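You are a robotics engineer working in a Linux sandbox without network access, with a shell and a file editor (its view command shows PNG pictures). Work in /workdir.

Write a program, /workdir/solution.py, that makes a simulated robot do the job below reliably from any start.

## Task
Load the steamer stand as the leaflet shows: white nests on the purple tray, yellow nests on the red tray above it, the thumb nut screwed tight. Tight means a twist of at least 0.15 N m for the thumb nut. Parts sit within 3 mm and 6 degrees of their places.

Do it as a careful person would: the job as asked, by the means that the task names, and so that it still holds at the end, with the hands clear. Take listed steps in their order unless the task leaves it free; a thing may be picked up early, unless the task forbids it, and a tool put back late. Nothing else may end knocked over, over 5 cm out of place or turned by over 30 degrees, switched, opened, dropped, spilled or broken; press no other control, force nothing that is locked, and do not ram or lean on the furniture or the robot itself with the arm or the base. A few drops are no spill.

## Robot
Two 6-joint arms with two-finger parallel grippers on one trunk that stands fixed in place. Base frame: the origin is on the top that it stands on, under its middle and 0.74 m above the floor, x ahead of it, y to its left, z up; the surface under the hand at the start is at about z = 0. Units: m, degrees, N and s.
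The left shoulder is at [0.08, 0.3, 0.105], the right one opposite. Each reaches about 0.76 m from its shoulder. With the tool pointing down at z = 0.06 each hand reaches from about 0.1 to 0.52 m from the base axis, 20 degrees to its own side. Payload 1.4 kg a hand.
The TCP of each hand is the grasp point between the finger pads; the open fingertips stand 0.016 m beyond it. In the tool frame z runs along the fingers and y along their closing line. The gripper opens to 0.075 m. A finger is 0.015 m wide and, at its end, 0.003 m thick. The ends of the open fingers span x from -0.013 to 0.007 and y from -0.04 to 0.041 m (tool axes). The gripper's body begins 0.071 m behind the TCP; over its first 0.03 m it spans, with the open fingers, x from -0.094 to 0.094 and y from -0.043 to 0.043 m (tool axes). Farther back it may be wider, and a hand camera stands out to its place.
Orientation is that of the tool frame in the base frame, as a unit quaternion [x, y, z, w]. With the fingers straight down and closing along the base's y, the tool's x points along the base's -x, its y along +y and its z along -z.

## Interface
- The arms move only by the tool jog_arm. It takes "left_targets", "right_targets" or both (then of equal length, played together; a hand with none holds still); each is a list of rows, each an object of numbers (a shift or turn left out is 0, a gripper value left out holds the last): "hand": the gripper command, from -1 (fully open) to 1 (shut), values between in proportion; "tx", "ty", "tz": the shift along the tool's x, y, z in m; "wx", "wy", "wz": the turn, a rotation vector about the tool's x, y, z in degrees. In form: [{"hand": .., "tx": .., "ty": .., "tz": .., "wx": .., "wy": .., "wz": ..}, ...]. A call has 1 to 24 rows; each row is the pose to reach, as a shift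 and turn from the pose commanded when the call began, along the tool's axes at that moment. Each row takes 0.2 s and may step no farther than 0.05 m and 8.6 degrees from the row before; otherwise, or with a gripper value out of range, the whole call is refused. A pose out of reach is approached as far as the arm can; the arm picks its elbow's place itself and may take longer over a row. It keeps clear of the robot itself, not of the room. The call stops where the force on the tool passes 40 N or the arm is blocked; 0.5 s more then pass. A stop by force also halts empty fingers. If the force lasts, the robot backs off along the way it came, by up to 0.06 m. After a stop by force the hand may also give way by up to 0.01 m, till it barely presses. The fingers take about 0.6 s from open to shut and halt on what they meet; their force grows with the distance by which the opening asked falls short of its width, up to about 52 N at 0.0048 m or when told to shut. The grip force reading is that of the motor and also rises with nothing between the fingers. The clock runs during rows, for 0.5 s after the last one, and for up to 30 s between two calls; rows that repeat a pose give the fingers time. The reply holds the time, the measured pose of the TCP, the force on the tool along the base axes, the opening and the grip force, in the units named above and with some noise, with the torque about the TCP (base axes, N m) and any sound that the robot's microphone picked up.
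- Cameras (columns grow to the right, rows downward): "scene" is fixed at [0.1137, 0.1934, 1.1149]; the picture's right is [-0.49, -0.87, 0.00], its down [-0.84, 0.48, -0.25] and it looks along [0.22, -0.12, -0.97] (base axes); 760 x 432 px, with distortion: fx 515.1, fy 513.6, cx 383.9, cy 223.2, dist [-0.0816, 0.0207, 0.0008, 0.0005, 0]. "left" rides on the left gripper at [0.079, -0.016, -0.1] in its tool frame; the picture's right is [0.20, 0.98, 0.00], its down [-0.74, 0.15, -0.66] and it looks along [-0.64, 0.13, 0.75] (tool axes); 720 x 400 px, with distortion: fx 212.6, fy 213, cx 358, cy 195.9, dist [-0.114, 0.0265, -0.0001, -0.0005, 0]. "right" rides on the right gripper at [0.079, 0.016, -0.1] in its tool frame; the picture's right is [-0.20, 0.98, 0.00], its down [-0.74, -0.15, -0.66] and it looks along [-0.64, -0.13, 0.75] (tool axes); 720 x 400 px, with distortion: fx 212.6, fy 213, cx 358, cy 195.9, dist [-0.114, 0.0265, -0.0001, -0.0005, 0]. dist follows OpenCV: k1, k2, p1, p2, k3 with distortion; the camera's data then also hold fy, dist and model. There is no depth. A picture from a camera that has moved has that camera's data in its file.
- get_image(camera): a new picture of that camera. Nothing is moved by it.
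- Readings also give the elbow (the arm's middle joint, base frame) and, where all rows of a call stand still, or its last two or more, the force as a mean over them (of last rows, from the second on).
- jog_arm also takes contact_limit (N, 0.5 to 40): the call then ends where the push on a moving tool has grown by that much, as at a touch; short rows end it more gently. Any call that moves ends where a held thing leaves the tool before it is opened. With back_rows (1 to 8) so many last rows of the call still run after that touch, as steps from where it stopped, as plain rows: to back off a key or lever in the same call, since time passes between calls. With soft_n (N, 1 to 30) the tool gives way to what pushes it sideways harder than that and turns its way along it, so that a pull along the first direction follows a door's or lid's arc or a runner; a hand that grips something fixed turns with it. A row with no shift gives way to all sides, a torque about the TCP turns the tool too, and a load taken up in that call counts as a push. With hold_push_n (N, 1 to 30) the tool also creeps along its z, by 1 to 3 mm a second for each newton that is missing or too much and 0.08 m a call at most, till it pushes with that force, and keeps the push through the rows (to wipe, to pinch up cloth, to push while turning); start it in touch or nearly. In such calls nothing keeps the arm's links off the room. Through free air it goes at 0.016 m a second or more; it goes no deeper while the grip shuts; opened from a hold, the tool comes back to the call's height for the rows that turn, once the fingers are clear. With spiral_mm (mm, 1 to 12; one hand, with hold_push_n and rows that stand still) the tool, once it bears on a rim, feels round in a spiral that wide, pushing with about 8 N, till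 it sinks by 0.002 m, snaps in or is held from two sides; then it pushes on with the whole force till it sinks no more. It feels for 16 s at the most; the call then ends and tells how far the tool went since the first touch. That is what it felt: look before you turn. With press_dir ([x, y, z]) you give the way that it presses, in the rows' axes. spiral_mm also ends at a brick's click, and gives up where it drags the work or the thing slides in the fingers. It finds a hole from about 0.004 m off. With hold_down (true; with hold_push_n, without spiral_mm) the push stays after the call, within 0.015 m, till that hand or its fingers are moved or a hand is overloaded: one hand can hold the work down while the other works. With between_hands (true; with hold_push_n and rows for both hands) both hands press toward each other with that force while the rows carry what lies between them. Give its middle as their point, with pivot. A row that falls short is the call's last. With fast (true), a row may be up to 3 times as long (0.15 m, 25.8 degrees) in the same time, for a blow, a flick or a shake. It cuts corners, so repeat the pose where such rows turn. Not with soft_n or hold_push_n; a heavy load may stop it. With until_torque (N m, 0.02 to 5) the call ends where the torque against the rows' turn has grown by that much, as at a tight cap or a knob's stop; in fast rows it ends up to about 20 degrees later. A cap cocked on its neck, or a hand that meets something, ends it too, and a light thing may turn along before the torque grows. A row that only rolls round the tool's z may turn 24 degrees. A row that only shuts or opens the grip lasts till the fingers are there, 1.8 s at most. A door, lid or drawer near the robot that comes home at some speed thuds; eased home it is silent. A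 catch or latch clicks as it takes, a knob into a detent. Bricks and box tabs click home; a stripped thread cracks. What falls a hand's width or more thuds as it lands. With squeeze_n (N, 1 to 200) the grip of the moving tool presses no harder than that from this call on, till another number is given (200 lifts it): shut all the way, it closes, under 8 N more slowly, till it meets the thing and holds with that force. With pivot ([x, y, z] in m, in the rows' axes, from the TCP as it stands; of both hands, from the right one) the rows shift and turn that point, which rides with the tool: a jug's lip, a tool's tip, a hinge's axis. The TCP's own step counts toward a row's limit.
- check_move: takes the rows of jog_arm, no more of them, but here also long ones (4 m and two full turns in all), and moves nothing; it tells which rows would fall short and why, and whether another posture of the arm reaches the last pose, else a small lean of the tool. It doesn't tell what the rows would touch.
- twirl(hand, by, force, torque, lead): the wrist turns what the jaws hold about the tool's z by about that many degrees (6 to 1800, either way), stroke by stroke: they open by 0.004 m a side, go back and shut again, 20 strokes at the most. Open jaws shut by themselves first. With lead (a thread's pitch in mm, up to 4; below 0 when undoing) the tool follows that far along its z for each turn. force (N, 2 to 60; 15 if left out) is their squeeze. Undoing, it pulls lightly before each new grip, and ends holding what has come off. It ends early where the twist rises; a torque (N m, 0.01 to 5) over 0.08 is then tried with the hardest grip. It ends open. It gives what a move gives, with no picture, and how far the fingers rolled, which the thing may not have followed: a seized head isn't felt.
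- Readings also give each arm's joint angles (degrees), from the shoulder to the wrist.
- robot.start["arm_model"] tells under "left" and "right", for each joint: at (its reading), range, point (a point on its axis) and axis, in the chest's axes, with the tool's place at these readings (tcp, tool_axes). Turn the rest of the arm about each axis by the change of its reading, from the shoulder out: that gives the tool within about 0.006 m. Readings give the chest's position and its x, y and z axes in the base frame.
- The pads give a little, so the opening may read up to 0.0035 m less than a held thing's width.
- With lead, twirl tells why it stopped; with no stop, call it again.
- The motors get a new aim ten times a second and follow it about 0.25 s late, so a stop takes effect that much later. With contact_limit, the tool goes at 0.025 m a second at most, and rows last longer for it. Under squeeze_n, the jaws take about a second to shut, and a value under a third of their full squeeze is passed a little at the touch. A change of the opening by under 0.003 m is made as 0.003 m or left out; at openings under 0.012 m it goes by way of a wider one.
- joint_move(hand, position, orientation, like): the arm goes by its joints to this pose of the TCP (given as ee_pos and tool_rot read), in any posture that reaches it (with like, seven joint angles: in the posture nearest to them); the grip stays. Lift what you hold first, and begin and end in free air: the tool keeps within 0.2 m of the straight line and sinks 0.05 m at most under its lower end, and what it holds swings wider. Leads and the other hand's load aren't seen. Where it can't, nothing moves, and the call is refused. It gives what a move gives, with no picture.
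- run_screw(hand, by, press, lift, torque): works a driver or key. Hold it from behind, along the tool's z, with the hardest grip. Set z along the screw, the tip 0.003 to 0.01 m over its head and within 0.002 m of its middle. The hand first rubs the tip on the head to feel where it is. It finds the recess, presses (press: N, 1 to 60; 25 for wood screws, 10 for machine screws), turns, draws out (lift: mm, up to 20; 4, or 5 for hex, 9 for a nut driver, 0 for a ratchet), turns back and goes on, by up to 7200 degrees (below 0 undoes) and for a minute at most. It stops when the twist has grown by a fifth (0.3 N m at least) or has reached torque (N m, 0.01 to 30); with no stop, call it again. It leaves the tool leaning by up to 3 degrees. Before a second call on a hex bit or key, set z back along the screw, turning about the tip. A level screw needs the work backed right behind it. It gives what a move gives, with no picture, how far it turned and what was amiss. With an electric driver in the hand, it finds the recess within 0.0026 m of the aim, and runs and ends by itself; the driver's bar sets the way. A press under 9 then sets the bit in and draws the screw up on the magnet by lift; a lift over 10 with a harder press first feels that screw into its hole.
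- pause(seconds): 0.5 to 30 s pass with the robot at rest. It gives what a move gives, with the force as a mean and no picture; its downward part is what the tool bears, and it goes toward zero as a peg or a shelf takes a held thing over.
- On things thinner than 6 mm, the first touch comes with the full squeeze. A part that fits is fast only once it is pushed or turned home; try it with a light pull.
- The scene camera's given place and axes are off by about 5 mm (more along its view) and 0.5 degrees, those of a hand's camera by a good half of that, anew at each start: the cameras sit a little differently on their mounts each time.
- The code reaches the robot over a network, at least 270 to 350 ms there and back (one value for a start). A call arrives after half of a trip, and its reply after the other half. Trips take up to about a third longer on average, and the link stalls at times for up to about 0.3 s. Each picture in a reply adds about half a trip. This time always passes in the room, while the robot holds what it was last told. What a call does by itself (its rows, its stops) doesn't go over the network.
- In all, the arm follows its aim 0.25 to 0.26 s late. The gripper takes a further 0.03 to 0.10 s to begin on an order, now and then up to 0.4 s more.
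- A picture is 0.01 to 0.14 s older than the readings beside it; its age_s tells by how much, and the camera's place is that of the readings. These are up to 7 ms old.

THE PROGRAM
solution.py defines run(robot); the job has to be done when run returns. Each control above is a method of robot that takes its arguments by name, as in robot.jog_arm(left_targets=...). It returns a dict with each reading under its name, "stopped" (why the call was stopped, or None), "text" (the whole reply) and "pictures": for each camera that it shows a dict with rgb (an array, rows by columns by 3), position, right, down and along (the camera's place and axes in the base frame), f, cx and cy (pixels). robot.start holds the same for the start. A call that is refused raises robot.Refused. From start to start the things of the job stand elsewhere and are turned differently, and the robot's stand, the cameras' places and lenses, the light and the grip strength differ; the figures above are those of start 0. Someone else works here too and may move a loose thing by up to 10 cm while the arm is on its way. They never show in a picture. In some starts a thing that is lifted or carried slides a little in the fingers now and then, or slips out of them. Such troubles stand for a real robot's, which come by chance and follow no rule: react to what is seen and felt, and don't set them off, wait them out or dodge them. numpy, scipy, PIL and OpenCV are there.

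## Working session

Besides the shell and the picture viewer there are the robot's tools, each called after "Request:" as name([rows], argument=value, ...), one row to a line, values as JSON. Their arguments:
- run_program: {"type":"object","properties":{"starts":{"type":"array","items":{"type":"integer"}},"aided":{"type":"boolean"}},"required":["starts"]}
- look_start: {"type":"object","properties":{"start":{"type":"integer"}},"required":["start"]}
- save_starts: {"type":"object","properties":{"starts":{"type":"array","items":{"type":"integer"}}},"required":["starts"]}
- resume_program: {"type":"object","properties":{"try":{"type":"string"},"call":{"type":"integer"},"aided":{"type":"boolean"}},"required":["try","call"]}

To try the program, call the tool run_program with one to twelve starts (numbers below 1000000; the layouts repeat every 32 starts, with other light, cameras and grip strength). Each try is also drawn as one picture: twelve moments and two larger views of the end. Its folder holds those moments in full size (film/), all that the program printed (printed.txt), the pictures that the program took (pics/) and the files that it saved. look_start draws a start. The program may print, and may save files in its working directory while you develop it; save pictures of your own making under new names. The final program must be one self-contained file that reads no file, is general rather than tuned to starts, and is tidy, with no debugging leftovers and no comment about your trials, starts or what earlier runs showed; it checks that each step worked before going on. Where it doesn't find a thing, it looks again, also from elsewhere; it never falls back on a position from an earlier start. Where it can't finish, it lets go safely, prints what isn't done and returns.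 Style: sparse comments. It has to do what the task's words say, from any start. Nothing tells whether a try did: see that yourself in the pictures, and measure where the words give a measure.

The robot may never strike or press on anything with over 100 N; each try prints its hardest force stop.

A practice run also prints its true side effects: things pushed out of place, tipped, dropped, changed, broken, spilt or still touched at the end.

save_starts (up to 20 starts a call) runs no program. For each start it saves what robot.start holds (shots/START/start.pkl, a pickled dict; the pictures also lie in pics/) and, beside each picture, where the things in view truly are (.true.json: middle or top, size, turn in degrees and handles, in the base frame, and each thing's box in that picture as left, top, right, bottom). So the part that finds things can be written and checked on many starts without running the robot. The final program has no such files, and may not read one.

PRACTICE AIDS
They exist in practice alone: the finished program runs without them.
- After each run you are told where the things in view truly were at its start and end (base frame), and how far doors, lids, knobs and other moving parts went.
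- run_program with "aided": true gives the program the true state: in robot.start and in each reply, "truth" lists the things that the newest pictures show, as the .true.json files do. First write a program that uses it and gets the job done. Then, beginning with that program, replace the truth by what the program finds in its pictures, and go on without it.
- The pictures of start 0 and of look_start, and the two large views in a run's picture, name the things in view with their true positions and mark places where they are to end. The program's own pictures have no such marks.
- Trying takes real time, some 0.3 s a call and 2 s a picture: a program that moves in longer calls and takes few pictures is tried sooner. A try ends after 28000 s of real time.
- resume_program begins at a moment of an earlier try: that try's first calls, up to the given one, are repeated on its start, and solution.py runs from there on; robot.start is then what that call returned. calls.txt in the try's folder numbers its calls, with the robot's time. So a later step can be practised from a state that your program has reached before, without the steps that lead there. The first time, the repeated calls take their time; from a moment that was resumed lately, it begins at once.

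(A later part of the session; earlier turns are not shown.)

```bash
cd /workdir && cat src/e_room.py src/f_eyes.py
```

```text
# ---------------------------------------------------------------- clearance and routes

RADII = {'purple': TRAY_R, 'red': TRAY_R, 'stand': DISC_R, 'white': NEST_R, 'yellow': NEST_R, 'nut': NUT_R}
SHAPES = {'stand': [(DISC_R, DISC_Z), (.0085, .128), (STUD_R, STUD_Z)], 'nut': [(NUT_R, NUT_H)],
          **dict.fromkeys(('purple', 'red'), [(TRAY_R, RIM_Z), (HUB_R, TRAY_H)]),
          **dict.fromkeys(('white', 'yellow'), [(NEST_R, NEST_H)])}
LEAFLET_HALF, LEAFLET_DEPTH = .21, .2
MAP_X, MAP_Y, MAP_STEP = np.arange(-.2, .95, .005), np.arange(-1, 1, .005), .005


class Part:
    def __init__(self, kind, pose):
        self.kind, self.pose, self.home, self.mark = kind, pose, pose[:3, 3], None
        self.radius, self.is_tray = RADII[kind], kind in ('purple', 'red')
        self.seat, self.held, self.stray, self.square = None, None, False, 0.

    @property
    def place(self):
        return self.pose[:3, 3]

    def cylinders(self):
        x, y, z = self.place
        return [(x, y, radius, z, z + height) for radius, height in SHAPES[self.kind]]

    def spheres(self, held):
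        """Spheres round the part when it has the pose `held` in the tool frame."""
        r = .007 if self.is_tray else .009
        count = int(self.radius * 500) + 4
        centres = (self.radius - r) * polar(np.arange(count) * 2 * np.pi / count) + r * UP
        if self.is_tray:
            centres = np.vstack([centres, centres[::3] * [.55, .55, 1]])
        return np.c_[apply(held, centres), np.full(len(centres), r)]


def signed_distance(mask):
    inside, outside = (cv2.distanceTransform(m.astype(np.uint8), cv2.DIST_L2, 3).clip(0, 200) for m in (mask, ~mask))
    return (outside - inside) * MAP_STEP


def looked_up(field, points):
    rows = np.clip((points[..., 0] - MAP_X[0]) / MAP_STEP + .5, 0, len(MAP_X) - 1).astype(int)
    columns = np.clip((points[..., 1] - MAP_Y[0]) / MAP_STEP + .5, 0, len(MAP_Y) - 1).astype(int)
    return field[rows, columns]


def leaflet_feet(paper):
    """Poses of the middles of the long, straight edges at which table gives way to paper."""
    depths, sides = np.arange(.3, .75, MAP_STEP), np.arange(-1, 1, MAP_STEP)

    def steps(yaw):
        turned = looked_up(paper, apply(upright(np.zeros(3), yaw), vec(depths[:, None], sides, 0)))
        strips = cv2.blur(turned, (int(2 * LEAFLET_HALF / MAP_STEP), 3), borderType=cv2.BORDER_CONSTANT)
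        return strips[4:] - strips[:-4]

    yaw = max(np.arange(-60, 60) * DEG, key=lambda yaw: steps(yaw).max())
    score, feet = steps(yaw), []
    while score.max() > .35:
        i, j = np.unravel_index(score.argmax(), score.shape)
        feet.append(upright(np.zeros(3), yaw) @ motion([depths[i + 2], sides[j], 0]))
        score[:, np.abs(sides - sides[j]) < 1.6 * LEAFLET_HALF] = 0
    return feet


class Room:
    """What the arms must keep clear of."""

    def __init__(self, arms):
        self.arms, self.parts = arms, []
        self.clutter, self.leaflets = np.ones((len(MAP_X), len(MAP_Y)), np.float32), []

    def chart(self, views):
        """Note what is neither table nor part: standing leaflets, and clutter of unknown height."""
        def measure(rgb):
            red, green, blue = np.moveaxis(blur(rgb, .7) + 2, -1, 0)
            odd = np.hypot((green / red - .85) / .15, (blue / red - .63) / .18) + (red < 45)
            return odd.clip(0, 1), ((blue / red - .7) / .12).clip(0, 1) * ((blue - 70) / 50).clip(0, 1)

        covers = [(x, y, r + .02, 0, top) for part in self.parts for x, y, r, _, top in part.cylinders()]
        odd, paper, valid = fused(views, vec(MAP_X[:, None], MAP_Y, 0), measure, covers)
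        odd = cv2.morphologyEx((valid & (odd > .55)).astype(np.uint8), cv2.MORPH_OPEN, np.ones((3, 3)))
        self.clutter = signed_distance(cv2.morphologyEx(odd, cv2.MORPH_CLOSE, np.ones((11, 11))) > 0)
        self.leaflets = leaflet_feet(paper * valid)

    def obstacles(self, arm, without=(), alone=False):
        """Cylinders round everything, less the flat bodies of `without`, and the other arm if `alone`."""
        other = self.arms['left' if arm.name == 'right' else 'right']
        found = [c for part in self.parts if part is not arm.load for c in part.cylinders()[part in without:]]
        found += [(0, 0, .05, 0, 2), (*other.base[:2], .06, 0, .16)]
        if alone:
            return found
        centres, radii = other.spheres(other.q)
        big = radii > .02
        found += [(x, y, r + .015, z - r - .015, z + r + .015) for (x, y, z), r in zip(centres[big], radii[big])]
        x, y, z = other.tool()[:3, 3]
        return found + [(x, y, .07, z - .04, z + .08)]

    def leaflet_gap(self, points):
        """The gap to the leaflets, which lean back, and to the wall at their backs."""
        gap = np.ones(points.shape[:-1])
        for pose in self.leaflets:
            depth, along, height = np.moveaxis(apply(inverse(pose), points), -1, 0)
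            outside = vec(.33 * height - .94 * depth, np.abs(along) - LEAFLET_HALF - .005, height - .27)
            gap = np.minimum(gap, norm(outside.clip(0)) + outside.max(-1).clip(None, 0))
            gap = np.minimum(gap, LEAFLET_DEPTH - depth + .1 * (np.abs(along) - .4).clip(0))
        return gap

    def clearance(self, arm, q, width=None, load=None, without=(), table=0., alone=False):
        """Least gap (m) at each posture; the gap to the table counts as wider by `table`."""
        centres, radii = arm.spheres(q, width, load)
        height = centres[..., 2]
        gap = (height - radii + table).min(-1)
        low, high = centres.min(-2) - .1, centres.max(-2) + .1
        for cylinder in self.obstacles(arm, without, alone):
            x, y, radius, bottom, top = cylinder
            near = (low < [x + radius, y + radius, top]).all(-1) & (high > [x - radius, y - radius, bottom]).all(-1)
            if near.any():
                gap[near] = np.minimum(gap[near], gap_to(centres[near], radii, cylinder).min(-1))
        gap = np.minimum(gap, (self.leaflet_gap(centres) - radii).min(-1))
        clutter = np.maximum(looked_up(self.clutter, centres), height - .11) - radii
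        gap = np.minimum(gap, clutter[..., :-7].min(-1).clip(.009))
        # The arm refuses to come near itself going by its readings, and must not truly touch itself either.
        near = norm(centres[..., :-15, :2] - arm.base[:2]).min(-1) < .2
        if near.any():
            read = arm.own_gap(q[near], arm.hand(width))
            true = arm.own_gap(q[near], arm.hand(width, load), arm.errors) + .005
            gap[near] = np.minimum(gap[near], np.minimum(read, true))
        return gap

    def route(self, arm, goal, width):
        """Closely spaced joint values from the arm's posture to `goal`, and the clearance along them."""
        part = arm.load
        load = None if part is None else part.spheres(part.held)
        ends = np.array([arm.q, goal])
        nodes = np.vstack([ends, self.waypoints(arm, ends)])

        def judge(Q):
            gap = self.clearance(arm, Q, width, load, table=-.02 if part is None else 0)
            T = arm.tool(Q)
            strain = 1 + ((.035 - gap).clip(0) / .009) ** 2
            if part is not None:
                strain += (lean_of(T @ part.held) / (8 * DEG)) ** 2 + 8 * T[:, 2, 3]
            return gap, strain

        gaps, strains = judge(nodes)
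        least = min(.006, gaps[:2].min() - .002)
        keep = (gaps > max(least, .008)) | (np.arange(len(nodes)) < 2)
        nodes, strains = nodes[keep], strains[keep]
        span = (np.abs(nodes[:, None] - nodes) * [.4, .4, .3, .25, .2, .1]).max(-1)
        costs = span * np.minimum(strains[:, None], strains) + .03
        legs = {}
        for _ in range(250):
            stops = cheapest(costs)
            fresh = [leg for leg in zip(stops, stops[1:]) if leg not in legs]
            if not fresh:
                break
            for a, b in fresh:
                Q = np.linspace(nodes[a], nodes[b], 3 + int(span[a, b] / .006))
                gap, strain = judge(Q)
                legs[a, b], legs[b, a] = (Q, gap), (Q[::-1], gap[::-1])
                costs[a, b] = costs[b, a] = span[a, b] * strain.mean() + .03 if gap.min() > least else np.inf
        else:
            stops = cheapest(np.where([[(a, b) in legs for b in range(len(nodes))] for a in range(len(nodes))], costs, np.inf))
        if not stops:
            raise Trouble(f'no clear way for the {arm.name} arm')
        path, gap = (np.concatenate([legs[leg][i][:-1] for leg in zip(stops, stops[1:])]) for i in (0, 1))
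        gap[np.cumsum([0] + [len(legs[leg][1]) - 1 for leg in zip(stops, stops[1:-1])])] *= .4
        return np.vstack([path, goal]), np.r_[gap, 0]

    def waypoints(self, arm, ends):
        """Postures above, behind and between the two ends of a route."""
        T = arm.tool(ends)
        headings = heading_of(T)
        tilts = np.arctan2((T[:, :3, 2] * polar(headings)).sum(1), -T[:, 2, 2])
        out = T[:, :3, 3] * [1, 1, 0] - arm.base
        bearings = bearing_of(out)
        rolls = wrap(headings - bearings)
        end, lift, back, more = grid([0, 1], [.03, .07, .13], [0, .07], [0, 15 * DEG])
        above = tool_pose(T[end, :3, 3] + lift[:, None] * UP - back[:, None] * unit(out[end]), headings[end], tilts[end] + more)
        share, reach, height, aside = np.random.default_rng(0).uniform([-.2, .16, .07, -.25], [1.2, .5, .27, .25], (150, 4)).T
        bearing, part = np.interp(share, [0, 1], bearings) + aside, share.clip(0, 1)
        tilt = np.interp(part, [0, 1], tilts)
        tilt = np.maximum(tilt, (height - .15) * 3 + (reach - .3).clip(0) * 1.8) if arm.load is None or not arm.load.is_tray else tilt
        between = tool_pose(arm.base + reach[:, None] * polar(bearing) + height[:, None] * UP,
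                            bearing + np.interp(part, [0, 1], rolls) * (np.arange(150) % 3 > 0), tilt)
        q, reached = arm.solve(np.vstack([above, between]))
        return q[reached][:90]


def cheapest(costs):
    """The cheapest chain of nodes from the first to the second, or an empty list."""
    total, before = costs[0].copy(), np.zeros(len(costs), int)
    total[0] = 0
    for _ in range(5):
        through = total[:, None] + costs
        better = through.min(0) < total
        before, total = np.where(better, through.argmin(0), before), np.minimum(through.min(0), total)
    stops = [1] if np.isfinite(total[1]) else []
    while stops and stops[0] != 0:
        stops.insert(0, int(before[stops[0]]))
    return stops


# ---------------------------------------------------------------- finding things

WANTED = {'stand': 1, 'purple': 1, 'red': 1, 'white': 4, 'yellow': 4, 'nut': 1}
TABLE_MIDDLE = np.array([.3, 0, 0])
LARGE = ('stand', 'purple', 'red')
LEAST_SCORES = {'stand': .45, 'purple': .25, 'red': .25}
# Bearings and rolls of the raised hand at which its camera sees all of its side of the table.
LOOKOUTS = np.array([(75, 100), (30, 100), (-25, 100), (-55, -80), (-10, -80), (35, -80)]) * DEG


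class Cell:
    """The robot with what it knows of the table: looking, measuring and getting about."""

    def __init__(self, robot):
        self.robot = robot
        self.arms = {name: Arm(robot, name) for name in ('left', 'right')}
        self.survey = Survey(self.arms.values())
        self.room = Room(self.arms)
        self.parts, self.stack, self.span = self.room.parts, [], [-.3, .3]
        self.false_alarms, self.mishaps, self.fallen = [], [], set()
        self.dice = np.random.default_rng(0)

    def all_of(self, kind):
        return [part for part in self.parts if part.kind == kind]

    def loose(self, kind):
        return [part for part in self.all_of(kind) if part.seat is None]

    def top(self):
        """The uppermost tray on the stand, or the bare stand."""
        return (self.all_of('stand') + [part for part in self.stack if part.is_tray])[-1]

    def update(self):
        """Let all parts follow the survey, the stack that they lie on, or the hand that holds them."""
        for part in self.parts:
            if part.mark is not None:
                part.pose = part.mark.pose
        for tray in reversed([part for part in self.stack if part.is_tray]):
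            tray.seat.base.pose = tray.pose @ inverse(tray.seat.offset)
        for part in self.stack:
            part.pose = part.seat.pose
        for arm in self.arms.values():
            if arm.load is not None:
                arm.load.held = arm.lens() @ arm.hold
                arm.load.pose = arm.tool() @ arm.load.held

    def other(self, arm):
        return self.arms['left' if arm.name == 'right' else 'right']

    def look(self, arm):
        picture = self.robot.get_image(camera=arm.name)['pictures'][arm.name]
        arm.q = arm.solve(camera_pose(picture) @ inverse(arm.mount), arm.q, False, -DEG)[0]
        view = View(arm, picture)
        self.update()
        for each in self.arms.values():
            centres, radii = each.spheres(each.q)
            view.cover(centres, radii + (.001 if each is arm else .012))
            view.cover(each.base + vec(0, np.linspace(-.08, .08, 5), 0), [.05] * 5)
        view.cover(vec(0, 0, np.linspace(0, .3, 9)), [.05] * 9)
        return view

    def look_from(self, arm, q):
        self.travel(arm, q, WIDE_OPEN)
        arm.rest()
        return self.look(arm)

    def look_round(self):
        """Pictures of the whole table, from high up."""
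        views = []
        for arm in self.arms.values():
            self.park(self.other(arm))
            postures = [self.raised_posture(arm, *lookout) for lookout in arm.side * LOOKOUTS]
            gaps = self.room.clearance(arm, np.array(postures), WIDE_OPEN)
            mine = [self.look_from(arm, q) for q, gap in zip(postures, gaps) if gap > min(.02, .9 * gaps.max())]
            change = wood_gains(mine)
            arm.gains *= change
            for view in mine:
                view.rgb *= change
            views += mine
        return views

    def covers(self, part):
        """Cylinders that may hide the edges of this part."""
        found = [(x, y, radius + .002, bottom, top + .001) for other in self.parts if other is not part
                 for x, y, radius, bottom, top in other.cylinders() if top > part.place[2] + FLOOR_Z + .003]
        if part.is_tray or part.kind == 'stand':
            x, y, radius, bottom, top = part.cylinders()[1]
            found.append((x, y, radius + .002, bottom, top))
        return found

    def match(self, view, part, guess, spans, share=.55):
        """A good fit of the part's outline, starting from `guess`, or None."""
        doubt = self.survey.doubt(view, guess) + part.stray * np.array([0, 0, .003, .07, .07, 0])
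        spread = np.r_[.015, .015, 2 * doubt[2] + .001, 2 * doubt[3:5] + .5 * DEG, .1 if part.is_tray else .001]
        before, part.pose = part.pose, guess
        fit = view.fit(part.kind, guess, spread, spans, self.covers(part))
        if part.is_tray and part.seat and fit.sought < 50:
            fit = view.fit('laden', guess, spread, spans, self.covers(part))
        part.pose = before
        miss = twist(inverse(guess) @ view.pose @ fit.pose)
        sound = fit.good(share + .07 * (part.kind == 'nut'), share * (64 if part.is_tray else 50))
        note('match', view.arm.name, part.kind, fit.found, fit.sought, miss[:3] * 1000, miss[3:] / DEG, sound)  #D
        return fit if sound and (np.abs(miss) < 3 * spread).all() else None

    def guesses(self, view, part, reach, level):
        """Rough poses for a part that may have been moved, the nearest first."""
        rivals = [other.place for other in self.all_of(part.kind) if other is not part and other.held is None]
        poses = [pose for score, pose in spot([view], part.kind, part.place, reach, level) if score > .3]
        poses = sorted(poses, key=lambda pose: norm(pose[:3, 3] - part.place))[:4]
        for pose in poses + [part.pose] * (part.kind == 'nut'):
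            turn = wrap(yaw_of(pose) - yaw_of(part.pose), np.pi / 2) if part.is_tray else 0
            guess = upright(pose[:3, 3], yaw_of(part.pose) + turn)
            if part.radius <= NEST_R:
                guess = view.snap(part.kind, guess)
            if all(norm((guess[:3, 3] - rival)[:2]) > part.radius for rival in rivals):
                yield guess

    def measure(self, view, part, reach=.14):
        """Find the part in the view, near where it was. Gives how far off it was, or None."""
        level = part.seat.height if part.seat else part.place[2] * part.stray
        fit = self.match(view, part, part.pose, (4, 3, 2, 2)) if part.seat or part.mark or part.stray else None
        for guess in [] if fit else self.guesses(view, part, reach, level):
            fit = self.match(view, part, guess, (6, 4, 3, 2, 2))
            if fit:
                break
        if fit is None:
            return None
        seen = view.pose @ fit.pose
        off = norm((seen - part.pose)[:2, 3])
        if part.stray:
            part.pose, part.stray = seen, seen[2, 3] > .003 or lean_of(seen) > (3 if part.is_tray else 8) * DEG
            level = 0.
        if not part.stray:
            slack = part.mark and .003 + 3 * norm(self.survey.doubt(view, seen, part.mark)[:2])
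            if part.mark is None or norm((seen - part.mark.pose)[:2, 3]) > slack * max(1, norm(fit.pose[:3, 3]) / .25):
                part.mark = Mark(seen, level)
            self.survey.add(view, part.mark, fit)
        self.update()
        note('measured', view.arm.name, part.kind, 'off %.1f' % (off * 1000), 'from %.2f' % norm(fit.pose[:3, 3]), 'mark', part.mark and self.survey.marks.index(part.mark), against_truth(self, part))  #D
        return off

    def missing(self, kinds=WANTED):
        return [kind for kind in kinds if len(self.all_of(kind)) < WANTED[kind]]

    def is_free(self, part):
        """Whether a part can lie there: within reach, and clear of the others unless one has fallen."""
        others = [other for other in self.parts if other.kind == part.kind or not part.place[2]
                  and (other.seat or not {part.kind, other.kind} & self.fallen)]
        apart = all(norm((part.place - other.place)[:2]) > other.radius + part.radius - .012 for other in others)
        reach = min(norm(part.place - arm.base) for arm in self.arms.values())
        return apart and .06 < reach < .7 and part.place[0] > .03 and self.room.leaflet_gap(part.place) > 0

    def worth(self, kind, score, place):
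        """A find counts for less where a closer look has failed, and far from the stand, where other work lies."""
        failed = sum(kind == k and norm(place - p) < .03 for k, p in self.false_alarms)
        far = max([norm(place - stand.place) - (.3 if kind == 'nut' else .45) for stand in self.all_of('stand')] + [0])
        return score - .2 * failed - min(.4, 1.5 * far)

    def scan(self, views, kinds=WANTED, former=()):
        """Add the likeliest finds in these views for the missing parts, which may still be at their former places."""
        for kind in self.missing(kinds):
            covers = [cylinder for part in self.parts for cylinder in part.cylinders()]
            spots = spot(views, kind, TABLE_MIDDLE, .8, 0., covers)
            if self.stack and kind in self.fallen & {'white', 'yellow'}:
                spots += spot(views, kind, self.top().place, TRAY_R, self.top().place[2] + .007)
            finds = [(self.worth(kind, score, pose[:3, 3]), Part(kind, pose)) for score, pose in spots]
            finds += [(LEAST_SCORES.get(kind, .5) + .01, part) for part in former if part.kind == kind]
            for score, part in sorted(finds, key=lambda find: -find[0]):
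                score > .33 and note('find', kind, '%.2f' % score, self.is_free(part), against_truth(self, part))  #D
                if score > LEAST_SCORES.get(kind, .35) and self.missing([kind]) and self.is_free(part):
                    part.stray = kind in self.fallen
                    self.parts.append(part)

    def measure_large(self, views):
        """Measure the stand and the trays in all views, the nearest first. Gives those that none showed."""
        large = [part for part in self.parts if part.kind in LARGE and not part.stray
                 and not any(tray.is_tray and tray.seat.base is part for tray in self.stack)]
        sights = sorted(itertools.product(views, large), key=lambda sight: (
            not sight[1].is_tray, norm(sight[1].place - sight[0].pose[:3, 3])))
        seen = []
        for view, part in sights:
            if self.in_sight(view, part, .55) and self.measure(view, part) is not None:
                seen.append(part)
                for each in views:
                    each.pose = each.arm.eye(each.q)
        return [part for part in large if part not in seen]

    def take_stock(self):
        """Find everything anew that is not on the stand."""
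        views = self.look_round()
        former = [part for part in self.parts if not (part.seat or part.stray or part.kind in LARGE)]
        self.parts[:] = [part for part in self.parts if part not in former]
        self.scan(views, LARGE)
        gone = [part for part in self.measure_large(views) if not part.seat]
        if gone:
            self.parts[:] = [part for part in self.parts if part not in gone]
            self.scan(views, LARGE, gone)
        self.room.chart(views)
        self.scan(views, WANTED, former)
        self.room.chart(views)
        sides = [part.place[1] + way * part.radius for part in self.parts for way in (-1, 1)] + self.span
        self.span = [min(sides), max(sides)]

    def search(self, kinds):
        """Look for what is missing of these kinds, from high up and then from closer by."""
        if self.missing(kinds):
            self.take_stock()
        for arm in self.arms.values():
            for bearing, reach in itertools.product((-45, 0, 45, -85), (.42, .2)):
                if not self.missing(kinds):
                    return
                self.park(self.other(arm))
                q = self.viewpoints(arm, arm.base + reach * polar(arm.side * bearing * DEG), .25, .35)
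                if len(q):
                    self.scan([self.look_from(arm, q[np.abs(q - arm.q).max(1).argmin()])], kinds)
        if self.missing(kinds):
            self.false_alarms.clear()
            raise Trouble(f'the {NAMES[self.missing(kinds)[0]]} is not to be found')

    def travel(self, arm, goal, width=None, short=0.):
        """Go to a posture by a clear way, or stop `short` of it."""
        if arm.adrift:
            arm.find_aim()
        if norm(goal - arm.q) > .5 * DEG:
            self.update()
            path, gap = self.room.route(arm, goal, arm.width if width is None else max(width, arm.width))
            note('travel', arm.name, len(path), 'gap %.1f' % (gap[1:-1].min() * 1000))  #D
            places = arm.read_pose(path)[:, :3, 3]
            count = np.flatnonzero(np.r_[True, norm(places - places[-1]) >= short])[-1]
            if count > 2:
                arm.follow(path[:count], np.clip(.02 + 5 * gap[:count], .04, .19), width)

    def raised_posture(self, arm, bearing, roll=0.):
        pose = tool_pose(arm.base + .26 * polar(bearing) + .27 * UP, bearing, 30 * DEG)
        return arm.solve(pose @ upright(np.zeros(3), roll))[0]

    def park(self, arm):
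        q = self.raised_posture(arm, arm.side * 95 * DEG)
        if np.abs(q - arm.q).max() > 4 * DEG:
            self.travel(arm, q, WIDE_OPEN)

    def rise(self):
        """Take both hands straight up from where they start."""
        for arm in self.arms.values():
            arm.find_aim()
            place = arm.tool()[:3, 3]
            out = unit(place * [1, 1, 0] - arm.base)
            arm.glide(tool_pose(place * [1, 1, 0] + .02 * out + .25 * UP, bearing_of(out), 28 * DEG), .12, WIDE_OPEN)
            arm.follow(np.linspace(arm.q, self.raised_posture(arm, arm.side * 95 * DEG), 60), .22)

    def viewpoints(self, arm, target, near=.17, far=.27, count=400):
        """Clear postures from which the hand camera has the target in free sight."""
        bearing = bearing_of(target - arm.base)
        turn, tilt, roll, down, aside, distance = self.dice.uniform(
            [-1, -.1, -.6, .15, -.3, near], [1, .8, .6, .5, .3, far], (count, 6)).T
        T = tool_pose(np.zeros(3), bearing + turn, tilt) @ upright(np.zeros(3), roll)
        sight = apply(arm.mount, unit(vec(aside, -down - .15, 1)) * distance[:, None])
        T[:, :3, 3] = target - (T[:, :3, :3] @ sight[..., None])[..., 0]
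        q, reached = arm.solve(T, margin=6 * DEG)
        q = q[reached & (T[:, 2, 3] > .09)]
        if not len(q):
            return q
        gap = self.room.clearance(arm, q, WIDE_OPEN)
        q = q[gap > np.clip(.7 * gap.max(), .015, .03)]
        blockers = [c for c in self.room.obstacles(arm) if norm(target[:2] - c[:2]) > .01 or c[3] > STUD_Z]
        return q[[not hidden(target[None] + .01 * UP, eye, blockers)[0] for eye in arm.eye(q)[:, :3, 3]]] if len(q) else q

    def calibrate(self, arm):
        """Look at the trays from the postures about which least is known."""
        trays, done = self.all_of('purple') + self.all_of('red'), 0
        self.park(self.other(arm))
        for _ in range(12):
            best = None
            for tray in trays:
                q = self.viewpoints(arm, tray.place)
                if len(q):
                    doubt = self.survey.novelty(arm, q, tray.pose) / (1 + .4 * np.abs(q - arm.q).max(1))
                    if best is None or doubt.max() > best[0]:
                        best = doubt.max(), q[doubt.argmax()]
            if best is None:
                break
            view = self.look_from(arm, best[1])
            seen = [self.measure(view, tray) for tray in trays if self.in_sight(view, tray, .36)]
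            done += any(off is not None for off in seen)
            if done == 6:
                return
        raise Trouble(f'the {arm.name} camera did not see the trays')

    def in_sight(self, view, part, within):
        return norm(part.place - view.pose[:3, 3]) < within and view.shows(view.pixels(part.place), 40)
```

```bash
cd /workdir && cat src/g_plan.py src/h_hands.py
```

```text
# ---------------------------------------------------------------- choosing grips

PAD = np.array([0, 0, .008])
TILTS, TURNS = np.arange(-30, 51, 5) * DEG, np.arange(36) * 10 * DEG
HOVER = .04
# Height of the pads on each kind of part, its width there, the squeeze (N) and the opening to take it.
GRIPS = {**dict.fromkeys(('purple', 'red'), (.042, 2 * HUB_R, 30, WIDE_OPEN)),
         **dict.fromkeys(('white', 'yellow'), (.0152, 2 * NEST_R, 5, WIDE_OPEN)),
         'nut': (.016, 2 * NUT_R, 10, .054)}


def grip_pose(kind, turn, tilt):
    """The tool's pose in the frame of the part that it holds.

    Fingers that point back toward the arm's foot stay short of the part's middle and use their corners.
    """
    short = np.interp(tilt, [-30 * DEG, -15 * DEG], [.009, 0])[..., None] * polar(turn)
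    return tool_pose(GRIPS[kind][0] * UP + short, turn, tilt) @ motion(-PAD)


class Seat:
    """A place for a part: on another part (`base`), or on the table. It is neared from `lift` above."""

    def __init__(self, base, offset, lift=HOVER):
        self.base, self.offset, self.lift = base, offset, lift
        self.height = offset[2, 3] + (base.seat.height if base and base.seat else 0)

    @property
    def pose(self):
        return self.offset if self.base is None else self.base.pose @ self.offset


class Planner(Cell):
    """Which arm takes which part, how, and to where."""

    def rate(self, arm, T, lift, width, without):
        """Cost of each tool pose and of the way down to it from `lift` above."""
        cost = np.full(T.shape[:-2], np.inf)
        out = T[..., :3, 3] - arm.base
        roll = wrap(heading_of(T) - bearing_of(out))
        use = (np.abs(roll) < 125 * DEG) & (norm(out) < .7)
        if not use.any():
            return cost
        low, reached = arm.solve(T[use])
        high, also = arm.solve(raised(T[use], lift), low)
        use[use] = reached = reached & also
        if not use.any():
            return cost
        Q = np.linspace(low[reached], high[reached], 3)
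        gap = self.room.clearance(arm, Q, width, without=without, table=.015, alone=True).min(0)
        tight = np.where(gap > .002, ((.02 - gap).clip(0) / .008) ** 2, np.inf)
        cramped = (1 - np.minimum(Q - arm.low, arm.high - Q).min((0, 2)) / (12 * DEG)).clip(0) ** 2
        stretched = ((50 * DEG - Q[..., 2].min(0)).clip(0) / (12 * DEG)) ** 2
        fingers = T[use][:, :3, 2]
        slanted = 5 * (1 + fingers[:, 2]) + 6 * (-.18 - (fingers * polar(heading_of(T[use]))).sum(1)).clip(0)
        tried = sum(1.5 * np.exp(-(norm(Q[0] - q) / (20 * DEG)) ** 2) for who, q in self.mishaps if who is arm)
        cost[use] = tight + 2 * cramped + stretched + slanted + tried + (roll[use] / (110 * DEG)) ** 2
        return cost

    def pick_costs(self, arm, part, pose):
        T = pose @ grip_pose(part.kind, TURNS, TILTS[:, None])
        return self.rate(arm, T, HOVER, GRIPS[part.kind][3], [part] + self.under(pose))

    def under(self, pose):
        return [self.top(), self.all_of('stand')[0]] if pose[2, 3] > DISC_Z - .005 else []

    def place_costs(self, arm, kind, seat, grips):
        return self.rate(arm, seat.pose @ grips, seat.lift, GRIPS[kind][1] + .008, self.under(seat.pose))

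    def seat_costs(self, arm, kind, seat):
        """For each grip (tilt, turn), the cost of the best way to bring the part to its seat."""
        costs = self.place_costs(arm, kind, seat, grip_pose(kind, TURNS, TILTS[:, None]))
        ways = 4 if kind in ('purple', 'red') and seat.base else len(TURNS)
        return np.tile(costs.reshape(len(TILTS), ways, -1).min(1), ways)

    def table_seats(self, part, between):
        """Free places on the table for this part, those nearest to the point `between` first."""
        x, y = grid(np.arange(.16, .5, .02), np.arange(self.span[0] + part.radius, self.span[1] - part.radius, .02))
        spots = vec(x, y, 0)
        gap = np.minimum(looked_up(self.room.clutter, spots), self.room.leaflet_gap(spots) - .05)
        for other in self.parts:
            if other is not part:
                gap = np.minimum(gap, norm((spots - other.place)[:, :2]) - other.radius - .015 * (other.kind == 'stand'))
        for arm in self.arms.values():
            gap = np.minimum(gap, norm(spots - arm.base) - .08)
        gap -= part.radius
        cost = np.where(gap > .008, norm(spots - between) + 5 * (.04 - gap).clip(0), np.inf)
        seats = []
        while len(seats) < 12 and np.isfinite(cost.min()):
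            seats.append(Seat(None, upright(spots[cost.argmin()])))
            cost[norm(spots - spots[cost.argmin()]) < .05] = np.inf
        return seats

    def stopover(self, part, picks, near, onward, enough):
        """The best place on the table for a part to wait: its whole cost, the seat, and the cost of each grip."""
        best = np.inf, None, None
        for seat in self.table_seats(part, near):
            there = picks + [self.seat_costs(arm, part.kind, seat) for arm in self.arms.values()]
            cost = there.min() + onward(seat.pose)
            if cost < best[0]:
                best = cost, seat, there
            if best[0] < enough:
                break
        return best

    def move(self, part, seat, costs):
        if not np.isfinite(costs.min()):
            raise Trouble(f'no way to bring the {NAMES[part.kind]} to its place')
        k, tilt, turn = np.unravel_index(costs.argmin(), costs.shape)
        note('chosen', part.kind, list(self.arms)[k], 'tilt %.0f' % (TILTS[tilt] / DEG), 'cost %.1f' % costs.min(), part.place, '->', seat.pose[:3, 3])  #D
        return list(self.arms.values())[k], part, grip_pose(part.kind, TURNS[turn], TILTS[tilt]), seat

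    def all_pick_costs(self, part, pose):
        return np.array([self.pick_costs(arm, part, pose) for arm in self.arms.values()])

    def front_of(self, costs):
        """The spot before the arm that has the lowest of these costs."""
        return list(self.arms.values())[costs.min((1, 2)).argmin()].base + [.26, 0, 0]

    def plan(self, kind):
        """The next move as (arm, part, grip, seat). Its seat is on the table if the part must change hands or grip."""
        parts, seats = self.loose(kind), self.seats_for(kind)
        picks = np.array([self.all_pick_costs(part, part.pose) for part in parts])
        places = np.array([[self.seat_costs(arm, kind, seat) for arm in self.arms.values()] for seat in seats])
        direct = picks[:, None] + places
        relayed = picks.min((1, 2, 3))[:, None] + places.min((1, 2, 3)) + 6
        costs = np.minimum(direct.min((2, 3, 4)), relayed)
        pairs = zip(*linear_sum_assignment(np.minimum(costs, 1e3)))
        i, j = min(pairs, key=lambda pair: costs[pair] - .9 * min(50, places[pair[1]].min()))
        note('plan', kind, np.round(direct.min((2, 3, 4)), 1).tolist(), np.round(relayed, 1).tolist(), i, j)  #D
        if direct[i, j].min() > relayed[i, j]:
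            cost, seat, there = self.stopover(
                parts[i], picks[i], (self.front_of(picks[i]) + self.front_of(places[j])) / 2,
                lambda pose: (self.all_pick_costs(parts[i], pose) + places[j]).min(), relayed[i, j])
            if cost + 2 < direct[i, j].min():
                return self.move(parts[i], seat, there)
        return self.move(parts[i], seats[j], direct[i, j])

    def make_room(self):
        """A move for a part that would be hard to get at once the trays are on the stand, or None."""
        def later(part, pose):
            heights = [DISC_Z + .005, DISC_Z + TRAY_H + .005][:1 if part.kind == 'white' else 2]
            self.parts += [Part('red', upright(self.top().place * [1, 1, 0] + height * UP)) for height in heights]
            cost = self.all_pick_costs(part, pose).min()
            del self.parts[-len(heights):]
            return cost

        for part in self.loose('white') + self.loose('yellow') + self.loose('nut'):
            if norm((part.place - self.top().place)[:2]) < .28 and (stay := later(part, part.pose)) > 4:
                picks = self.all_pick_costs(part, part.pose)
                note('hemmed in', part.kind, part.place, 'now %.1f later %.1f' % (picks.min(), stay))  #D
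                if picks.min() + 2 < stay:
                    cost, seat, there = self.stopover(part, picks, self.front_of(picks), lambda pose: later(part, pose), picks.min() + 1)
                    if cost + 1 < stay:
                        return self.move(part, seat, there)

    def seats_for(self, kind):
        """The seats of this kind that are still empty."""
        top = self.top()
        if kind in ('white', 'yellow'):
            taken = [part.seat.offset[:3, 3] for part in self.stack if part.kind == kind]
            return [Seat(top, upright(pocket + (FLOOR_Z + .0007) * UP), .035) for pocket in pockets(np.eye(4))
                    if all(norm((pocket - place)[:2]) > .01 for place in taken)]
        seat = Seat(top, upright((TRAY_H if top.is_tray else DISC_Z) * UP, top.square))
        seat.lift = STUD_Z + .012 - seat.height
        return [seat]


# ---------------------------------------------------------------- picking and placing

SEARCH = .0013 * np.sqrt(np.arange(8))[:, None] * polar(2.4 * np.arange(8))


class Moved(Trouble):
    """A part is not where it was."""


class Unseen(Trouble):
    """A part does not show where it should."""


class Handler(Planner):
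    """Picking up, carrying and setting down."""

    def lose(self, part):
        """Forget where a part is: it may have fallen anywhere."""
        self.parts.remove(part)
        self.stack[:] = [other for other in self.stack if other is not part]
        self.fallen.add(part.kind)

    def confirm(self, arm, part, within):
        """Measure the part with the hand's camera; it must be within so much of where it was."""
        view = self.look(arm)
        off = self.measure(view, part)
        if off is None and part.mark:
            glimpse = self.match(view, part, part.pose, (3, 2, 2), .3)
            if glimpse and norm((view.pose @ glimpse.pose - part.pose)[:2, 3]) < .003:
                return view
        if off is None:
            raise Unseen(f'the {NAMES[part.kind]} is not to be seen')
        if off > within:
            raise Moved(f'the {NAMES[part.kind]} has moved')
        return view

    def posture(self, arm, goal):
        q, reached = arm.solve(goal, margin=DEG)
        if not reached:
            raise OutOfReach(f'the {arm.name} arm cannot reach there')
        return q

    def approach(self, arm, part, offset, width=None):
        """Bring the tool to `offset` from the part, with a look at it before the last stretch."""
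        self.park(self.other(arm))
        self.travel(arm, self.posture(arm, part.pose @ offset), width, short=.07)
        view = self.look(arm)
        if self.in_sight(view, part, .35) and (self.measure(view, part) or 0) > .02:
            raise Moved(f'the {NAMES[part.kind]} has moved')
        self.travel(arm, self.posture(arm, part.pose @ offset), width)
        return self.confirm(arm, part, .02)

    def find_hold(self, arm, view):
        """Measure how the part lies in the hand: the fingers centre it, and it may slide down or swivel."""
        part, tool = arm.load, view.pose @ inverse(arm.lens())
        loose = [.003, .003, .003, 4 * DEG, 4 * DEG, .1 if part.is_tray else .001]
        tries = [([.0001, .003, .002, .2 * DEG, .2 * DEG, .001], [0], (0, .004, .008), .5)] * (not part.is_tray)
        tries += [(loose, [0], (0, .004, .008), .5), (loose, (0, 8, -8, 16, -16, 24, -24), (0, .006, .012), .62)]
        for spread, swivels, slides, share in tries:
            guesses = [raised(tool @ motion(PAD, [0, swivel * DEG, 0]) @ motion(-PAD) @ part.held, -slide)
                       for swivel in swivels for slide in slides]
            fits = [view.fit(part.kind, guess, np.array(spread), (5, 3, 2, 2), self.covers(part)) for guess in guesses]
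            fit = max(fits, key=lambda fit: fit.found - 3 * min(fits.index(fit), 2))
            change = twist(inverse(arm.hold) @ fit.pose)  #D
            note('hold', part.kind, [f.found for f in fits], fit.sought, change[:3] * 1000, change[3:] / DEG)  #D
            if fit.good(share + .07 * (part.kind == 'nut'), 20):
                arm.hold = fit.pose
                self.update()
                note('   held', against_truth(self, part), 'lean %.1f' % (lean_of(part.pose) / DEG), 'pad', apply(inverse(part.held), PAD) * 1000)  #D
                return True
        return False

    def check_hold(self, arm, view):
        if not self.find_hold(arm, view) and (arm.load.kind != 'nut' or abs(arm.width - 2 * NUT_R) > .003):
            raise Trouble(f'the {NAMES[arm.load.kind]} is not seen in the hand')

    def pick(self, arm, part, grip):
        _, width, squeeze, opening = GRIPS[part.kind]
        try:
            self.approach(arm, part, raised(grip, HOVER), opening)
        except Unseen:
            self.parts.remove(part)
            self.false_alarms.append((part.kind, part.place))
            raise
        arm.glide(raised(part.pose @ grip, .018))
        self.confirm(arm, part, .006)
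        arm.glide(part.pose @ grip)
        self.confirm(arm, part, .004)
        arm.settle(part.pose @ grip, PAD, (.0015, .0012, 2 * DEG), tries=4)
        for _ in range(3):
            arm.grip(0, squeeze)
            if arm.width < width + .002:
                break
        note('gripped', part.kind, 'width %.1f' % (arm.width * 1000), arm.reply[arm.name + '_grip_force'])  #D
        if abs(arm.width - width) > .005:
            raise Trouble(f'the fingers missed the {NAMES[part.kind]}')
        if not part.is_tray:
            part.pose = part.pose @ upright(np.zeros(3), heading_of(arm.tool()) - yaw_of(part.pose))
        held = inverse(arm.tool()) @ part.pose
        held[1, 3] -= apply(held, GRIPS[part.kind][0] * UP)[1]
        arm.load, arm.hold, part.mark, part.stray = part, inverse(arm.lens()) @ held, None, False
        arm.glide(raised(arm.tool(), HOVER - .005))
        self.check_hold(arm, self.look(arm))

    def best_turn(self, arm, seat):
        """The turn on its seat at which the held part is best set down."""
        part = arm.load
        turns = upright(np.zeros(3), TURNS[::9] if part.is_tray and seat.base else np.arange(0, 360, 5) * DEG)
        costs = self.place_costs(arm, part.kind, seat, turns @ inverse(part.held))
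        if not np.isfinite(costs.min()):
            raise Trouble(f'the {NAMES[part.kind]} cannot be set down from this grip')
        return turns[costs.argmin()]

    def let_go(self, arm, rise):
        part = arm.load
        self.update()
        arm.grip(GRIPS[part.kind][1] + .009)
        arm.load, part.held = None, None
        arm.glide(raised(arm.tool(), rise))

    def lower(self, arm, seat):
        """Lower the held part with the shoulder alone, until it rests. Gives how far over its seat that is."""
        part = arm.load
        for _ in range(3):
            arm.glide_shoulder(arm.lowered(arm.q, part.held[:3, 3], seat.height - .0015)[1])
            self.update()
            if part.place[2] < seat.height + .0012:
                break
        note('lowered', (part.place - seat.pose[:3, 3]) * 1000, arm.reply[arm.name + '_ft_force'])  #D
        return part.place[2] - seat.height

    def start_on_stud(self, arm, goal):
        """Line the held part up with the stud and lower it. Gives whether it went over the tip."""
        part = arm.load
        arm.settle(goal, part.held[:3, 3], (.0005, .001, 2 * DEG), hovering=True)
        arm.glide_shoulder(arm.lowered(arm.q, part.held[:3, 3], STUD_Z - .009)[1])
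        self.check_hold(arm, self.look(arm))
        note('on stud', (part.place - (goal @ part.held)[:3, 3]) * 1000, arm.reply[arm.name + '_ft_force'])  #D
        return part.place[2] < STUD_Z - .0035

    def set_down(self, arm, seat):
        """Put the held part on the table."""
        part = arm.load
        spot_pose = seat.pose @ self.best_turn(arm, seat)
        self.park(self.other(arm))
        self.travel(arm, self.posture(arm, raised(spot_pose @ inverse(part.held), HOVER)))
        self.find_hold(arm, self.look(arm))
        arm.glide(raised(spot_pose @ inverse(part.held), .008))
        rests_high = self.lower(arm, seat) > .004
        self.let_go(arm, HOVER)
        part.pose, part.stray = upright(part.place * [1, 1, rests_high], yaw_of(part.pose)), rests_high
        self.confirm(arm, part, .02)

    def seat_nest(self, arm, seat):
        nest, tray = arm.load, seat.base
        turn = self.best_turn(arm, seat)
        tray.mark = None
        view = self.approach(arm, tray, raised(seat.offset @ turn @ inverse(nest.held), seat.lift - .005))
        self.check_hold(arm, view)
        for _ in range(3):
            arm.hover(seat.pose @ turn @ inverse(nest.held), .011)
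            self.check_hold(arm, self.confirm(arm, tray, .006))
            arm.settle(seat.pose @ turn @ inverse(nest.held), nest.held[:3, 3], (.0005, .001, 2 * DEG), hovering=True)
            if self.lower(arm, seat) < .002 and norm((nest.place - seat.pose[:3, 3])[:2]) < .0018:
                break
        self.let_go(arm, .035)
        nest.seat = seat
        self.stack.append(nest)
        self.audit(self.confirm(arm, tray, .01), [nest])

    def audit(self, view, nests):
        """Nests that the view shows to be out of their rings count as loose again."""
        for nest in nests:
            fit = view.fit(nest.kind, nest.pose, np.array([.004, .004, .0003, .5 * DEG, .5 * DEG, .001]), (6, 4, 2, 2), self.covers(nest))
            seen = view.pose @ fit.pose
            note('NEST', fit.found, fit.sought, (seen - nest.pose)[:3, 3] * 1000, 'lean %.1f' % (lean_of(seen) / DEG), against_truth(self, nest), against_truth(self, self.top()))  #D
            if fit.good(.7, 55) and norm((seen - nest.pose)[:2, 3]) > .003:
                self.stack.remove(nest)
                nest.pose, nest.seat, nest.stray = seen, None, True

    def study_stand(self, arm):
        """Measure the stand from several sides, and the turn of its square post."""
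        stand, votes = self.top(), []
        self.park(self.other(arm))
        stand.mark, bearings = None, []
        for _ in range(6):
            q = self.viewpoints(arm, stand.place + .05 * UP, .15, .24)
            if not len(q):
                continue
            sides = bearing_of(arm.eye(q)[:, :3, 3] - stand.place)
            new = np.abs(wrap(sides[:, None] - np.array(bearings), np.pi / 2)).min(1, initial=25 * DEG)
            steep = unit(arm.eye(q)[:, :3, 3] - stand.place)[:, 2]
            best = (new / (25 * DEG) - .3 * np.abs(q - arm.q).max(1) + (8 if stand.is_tray else -1) * steep).argmax()
            view = self.look_from(arm, q[best])
            off = self.measure(view, stand)
            if off is None:
                continue
            if off > .008:
                votes, bearings = [], []
            bearings.append(sides[best])
            if stand.is_tray:
                self.audit(view, [part for part in self.stack if part.seat.base is stand])
            else:
                votes.append(post_votes(view, stand.place))
                note('votes', votes[-1].argmax(), '%.1f' % np.ptp(votes[-1]))  #D
            if len(bearings) == (2 if stand.is_tray else 3):
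                if votes:
                    stand.square = POST_YAWS[sum(votes).argmax()] - yaw_of(stand.pose)
                    note('stand', against_truth(self, stand), 'square %.0f' % (stand.square / DEG))  #D
                return
        raise Trouble('the stand is not to be seen')

    def watch(self, arm, part):
        """Have this hand look whether a part is still in its place, where the other hand cannot see it."""
        for _ in range(4):
            q = self.viewpoints(arm, part.place + .02 * UP, .26, .42)
            if not len(q):
                continue
            self.travel(arm, q[(np.abs(q - arm.q).max(1) + 6 * arm.eye(q)[:, 2, 3]).argmin()], WIDE_OPEN)
            arm.rest()
            try:
                return self.confirm(arm, part, .007)
            except Unseen:
                pass
        raise Unseen(f'the {NAMES[part.kind]} is not to be seen')

    def seat_tray(self, arm, seat):
        tray = arm.load
        turn = self.best_turn(arm, seat)

        def goal(height, yaw=0., aside=np.zeros(3)):
            return motion(aside) @ raised(seat.pose @ turn @ upright(np.zeros(3), yaw) @ inverse(tray.held), height - seat.height)

        def sinks_to(height, yaw=0.):
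            arm.glide(goal(height, yaw), .03, free=False)
            self.check_hold(arm, self.look(arm))
            note('down', '%.3f' % height, '%.0f' % (yaw / DEG), twist(inverse(goal(height) @ tray.held) @ tray.pose) * np.repeat([1000, 1 / DEG], 3), arm.reply[arm.name + '_ft_force'], against_truth(self, seat.base))  #D
            return tray.place[2] < height + .004

        def turned():
            return wrap(yaw_of(tray.pose) - yaw_of(seat.pose @ turn))

        self.travel(arm, self.posture(arm, goal(STUD_Z + .012)))
        self.watch(self.other(arm), seat.base)
        for aside in 1.5 * SEARCH[:5]:
            self.check_hold(arm, self.look(arm))
            arm.hover(goal(STUD_Z - .001, 0, aside), .009)
            if self.start_on_stud(arm, goal(STUD_Z - .001, 0, aside)):
                break
        else:
            raise Trouble(f'the {NAMES[tray.kind]} does not go over the stud')
        if not any(sinks_to(POST_Z - .012, yaw * DEG) or tray.place[2] < POST_Z - .004
                   for yaw in (0, 4, -4, 9, -9, 15, -15, 22, -22)):
            raise Trouble(f'the {NAMES[tray.kind]} does not go onto the post')
        entry, stops = turned(), []
        for way in (7 * DEG, -7 * DEG):
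            sinks_to(POST_Z - .018, entry + way)
            stops.append(turned())
        yaw = np.mean(stops)
        for height in np.linspace(POST_Z - .018, seat.height, 3)[1:]:
            if not any(sinks_to(height - .001, yaw + wiggle * DEG) for wiggle in (0, 3, -3, 0)):
                raise Trouble(f'the {NAMES[tray.kind]} sticks on the post')
        self.let_go(arm, STUD_Z - seat.height - .02)
        seat.offset, tray.seat, seat.base.mark = seat.offset @ turn @ upright(np.zeros(3), yaw), seat, None
        self.stack.append(tray)
        tray.pose = seat.pose
        self.confirm(arm, tray, .02)
```

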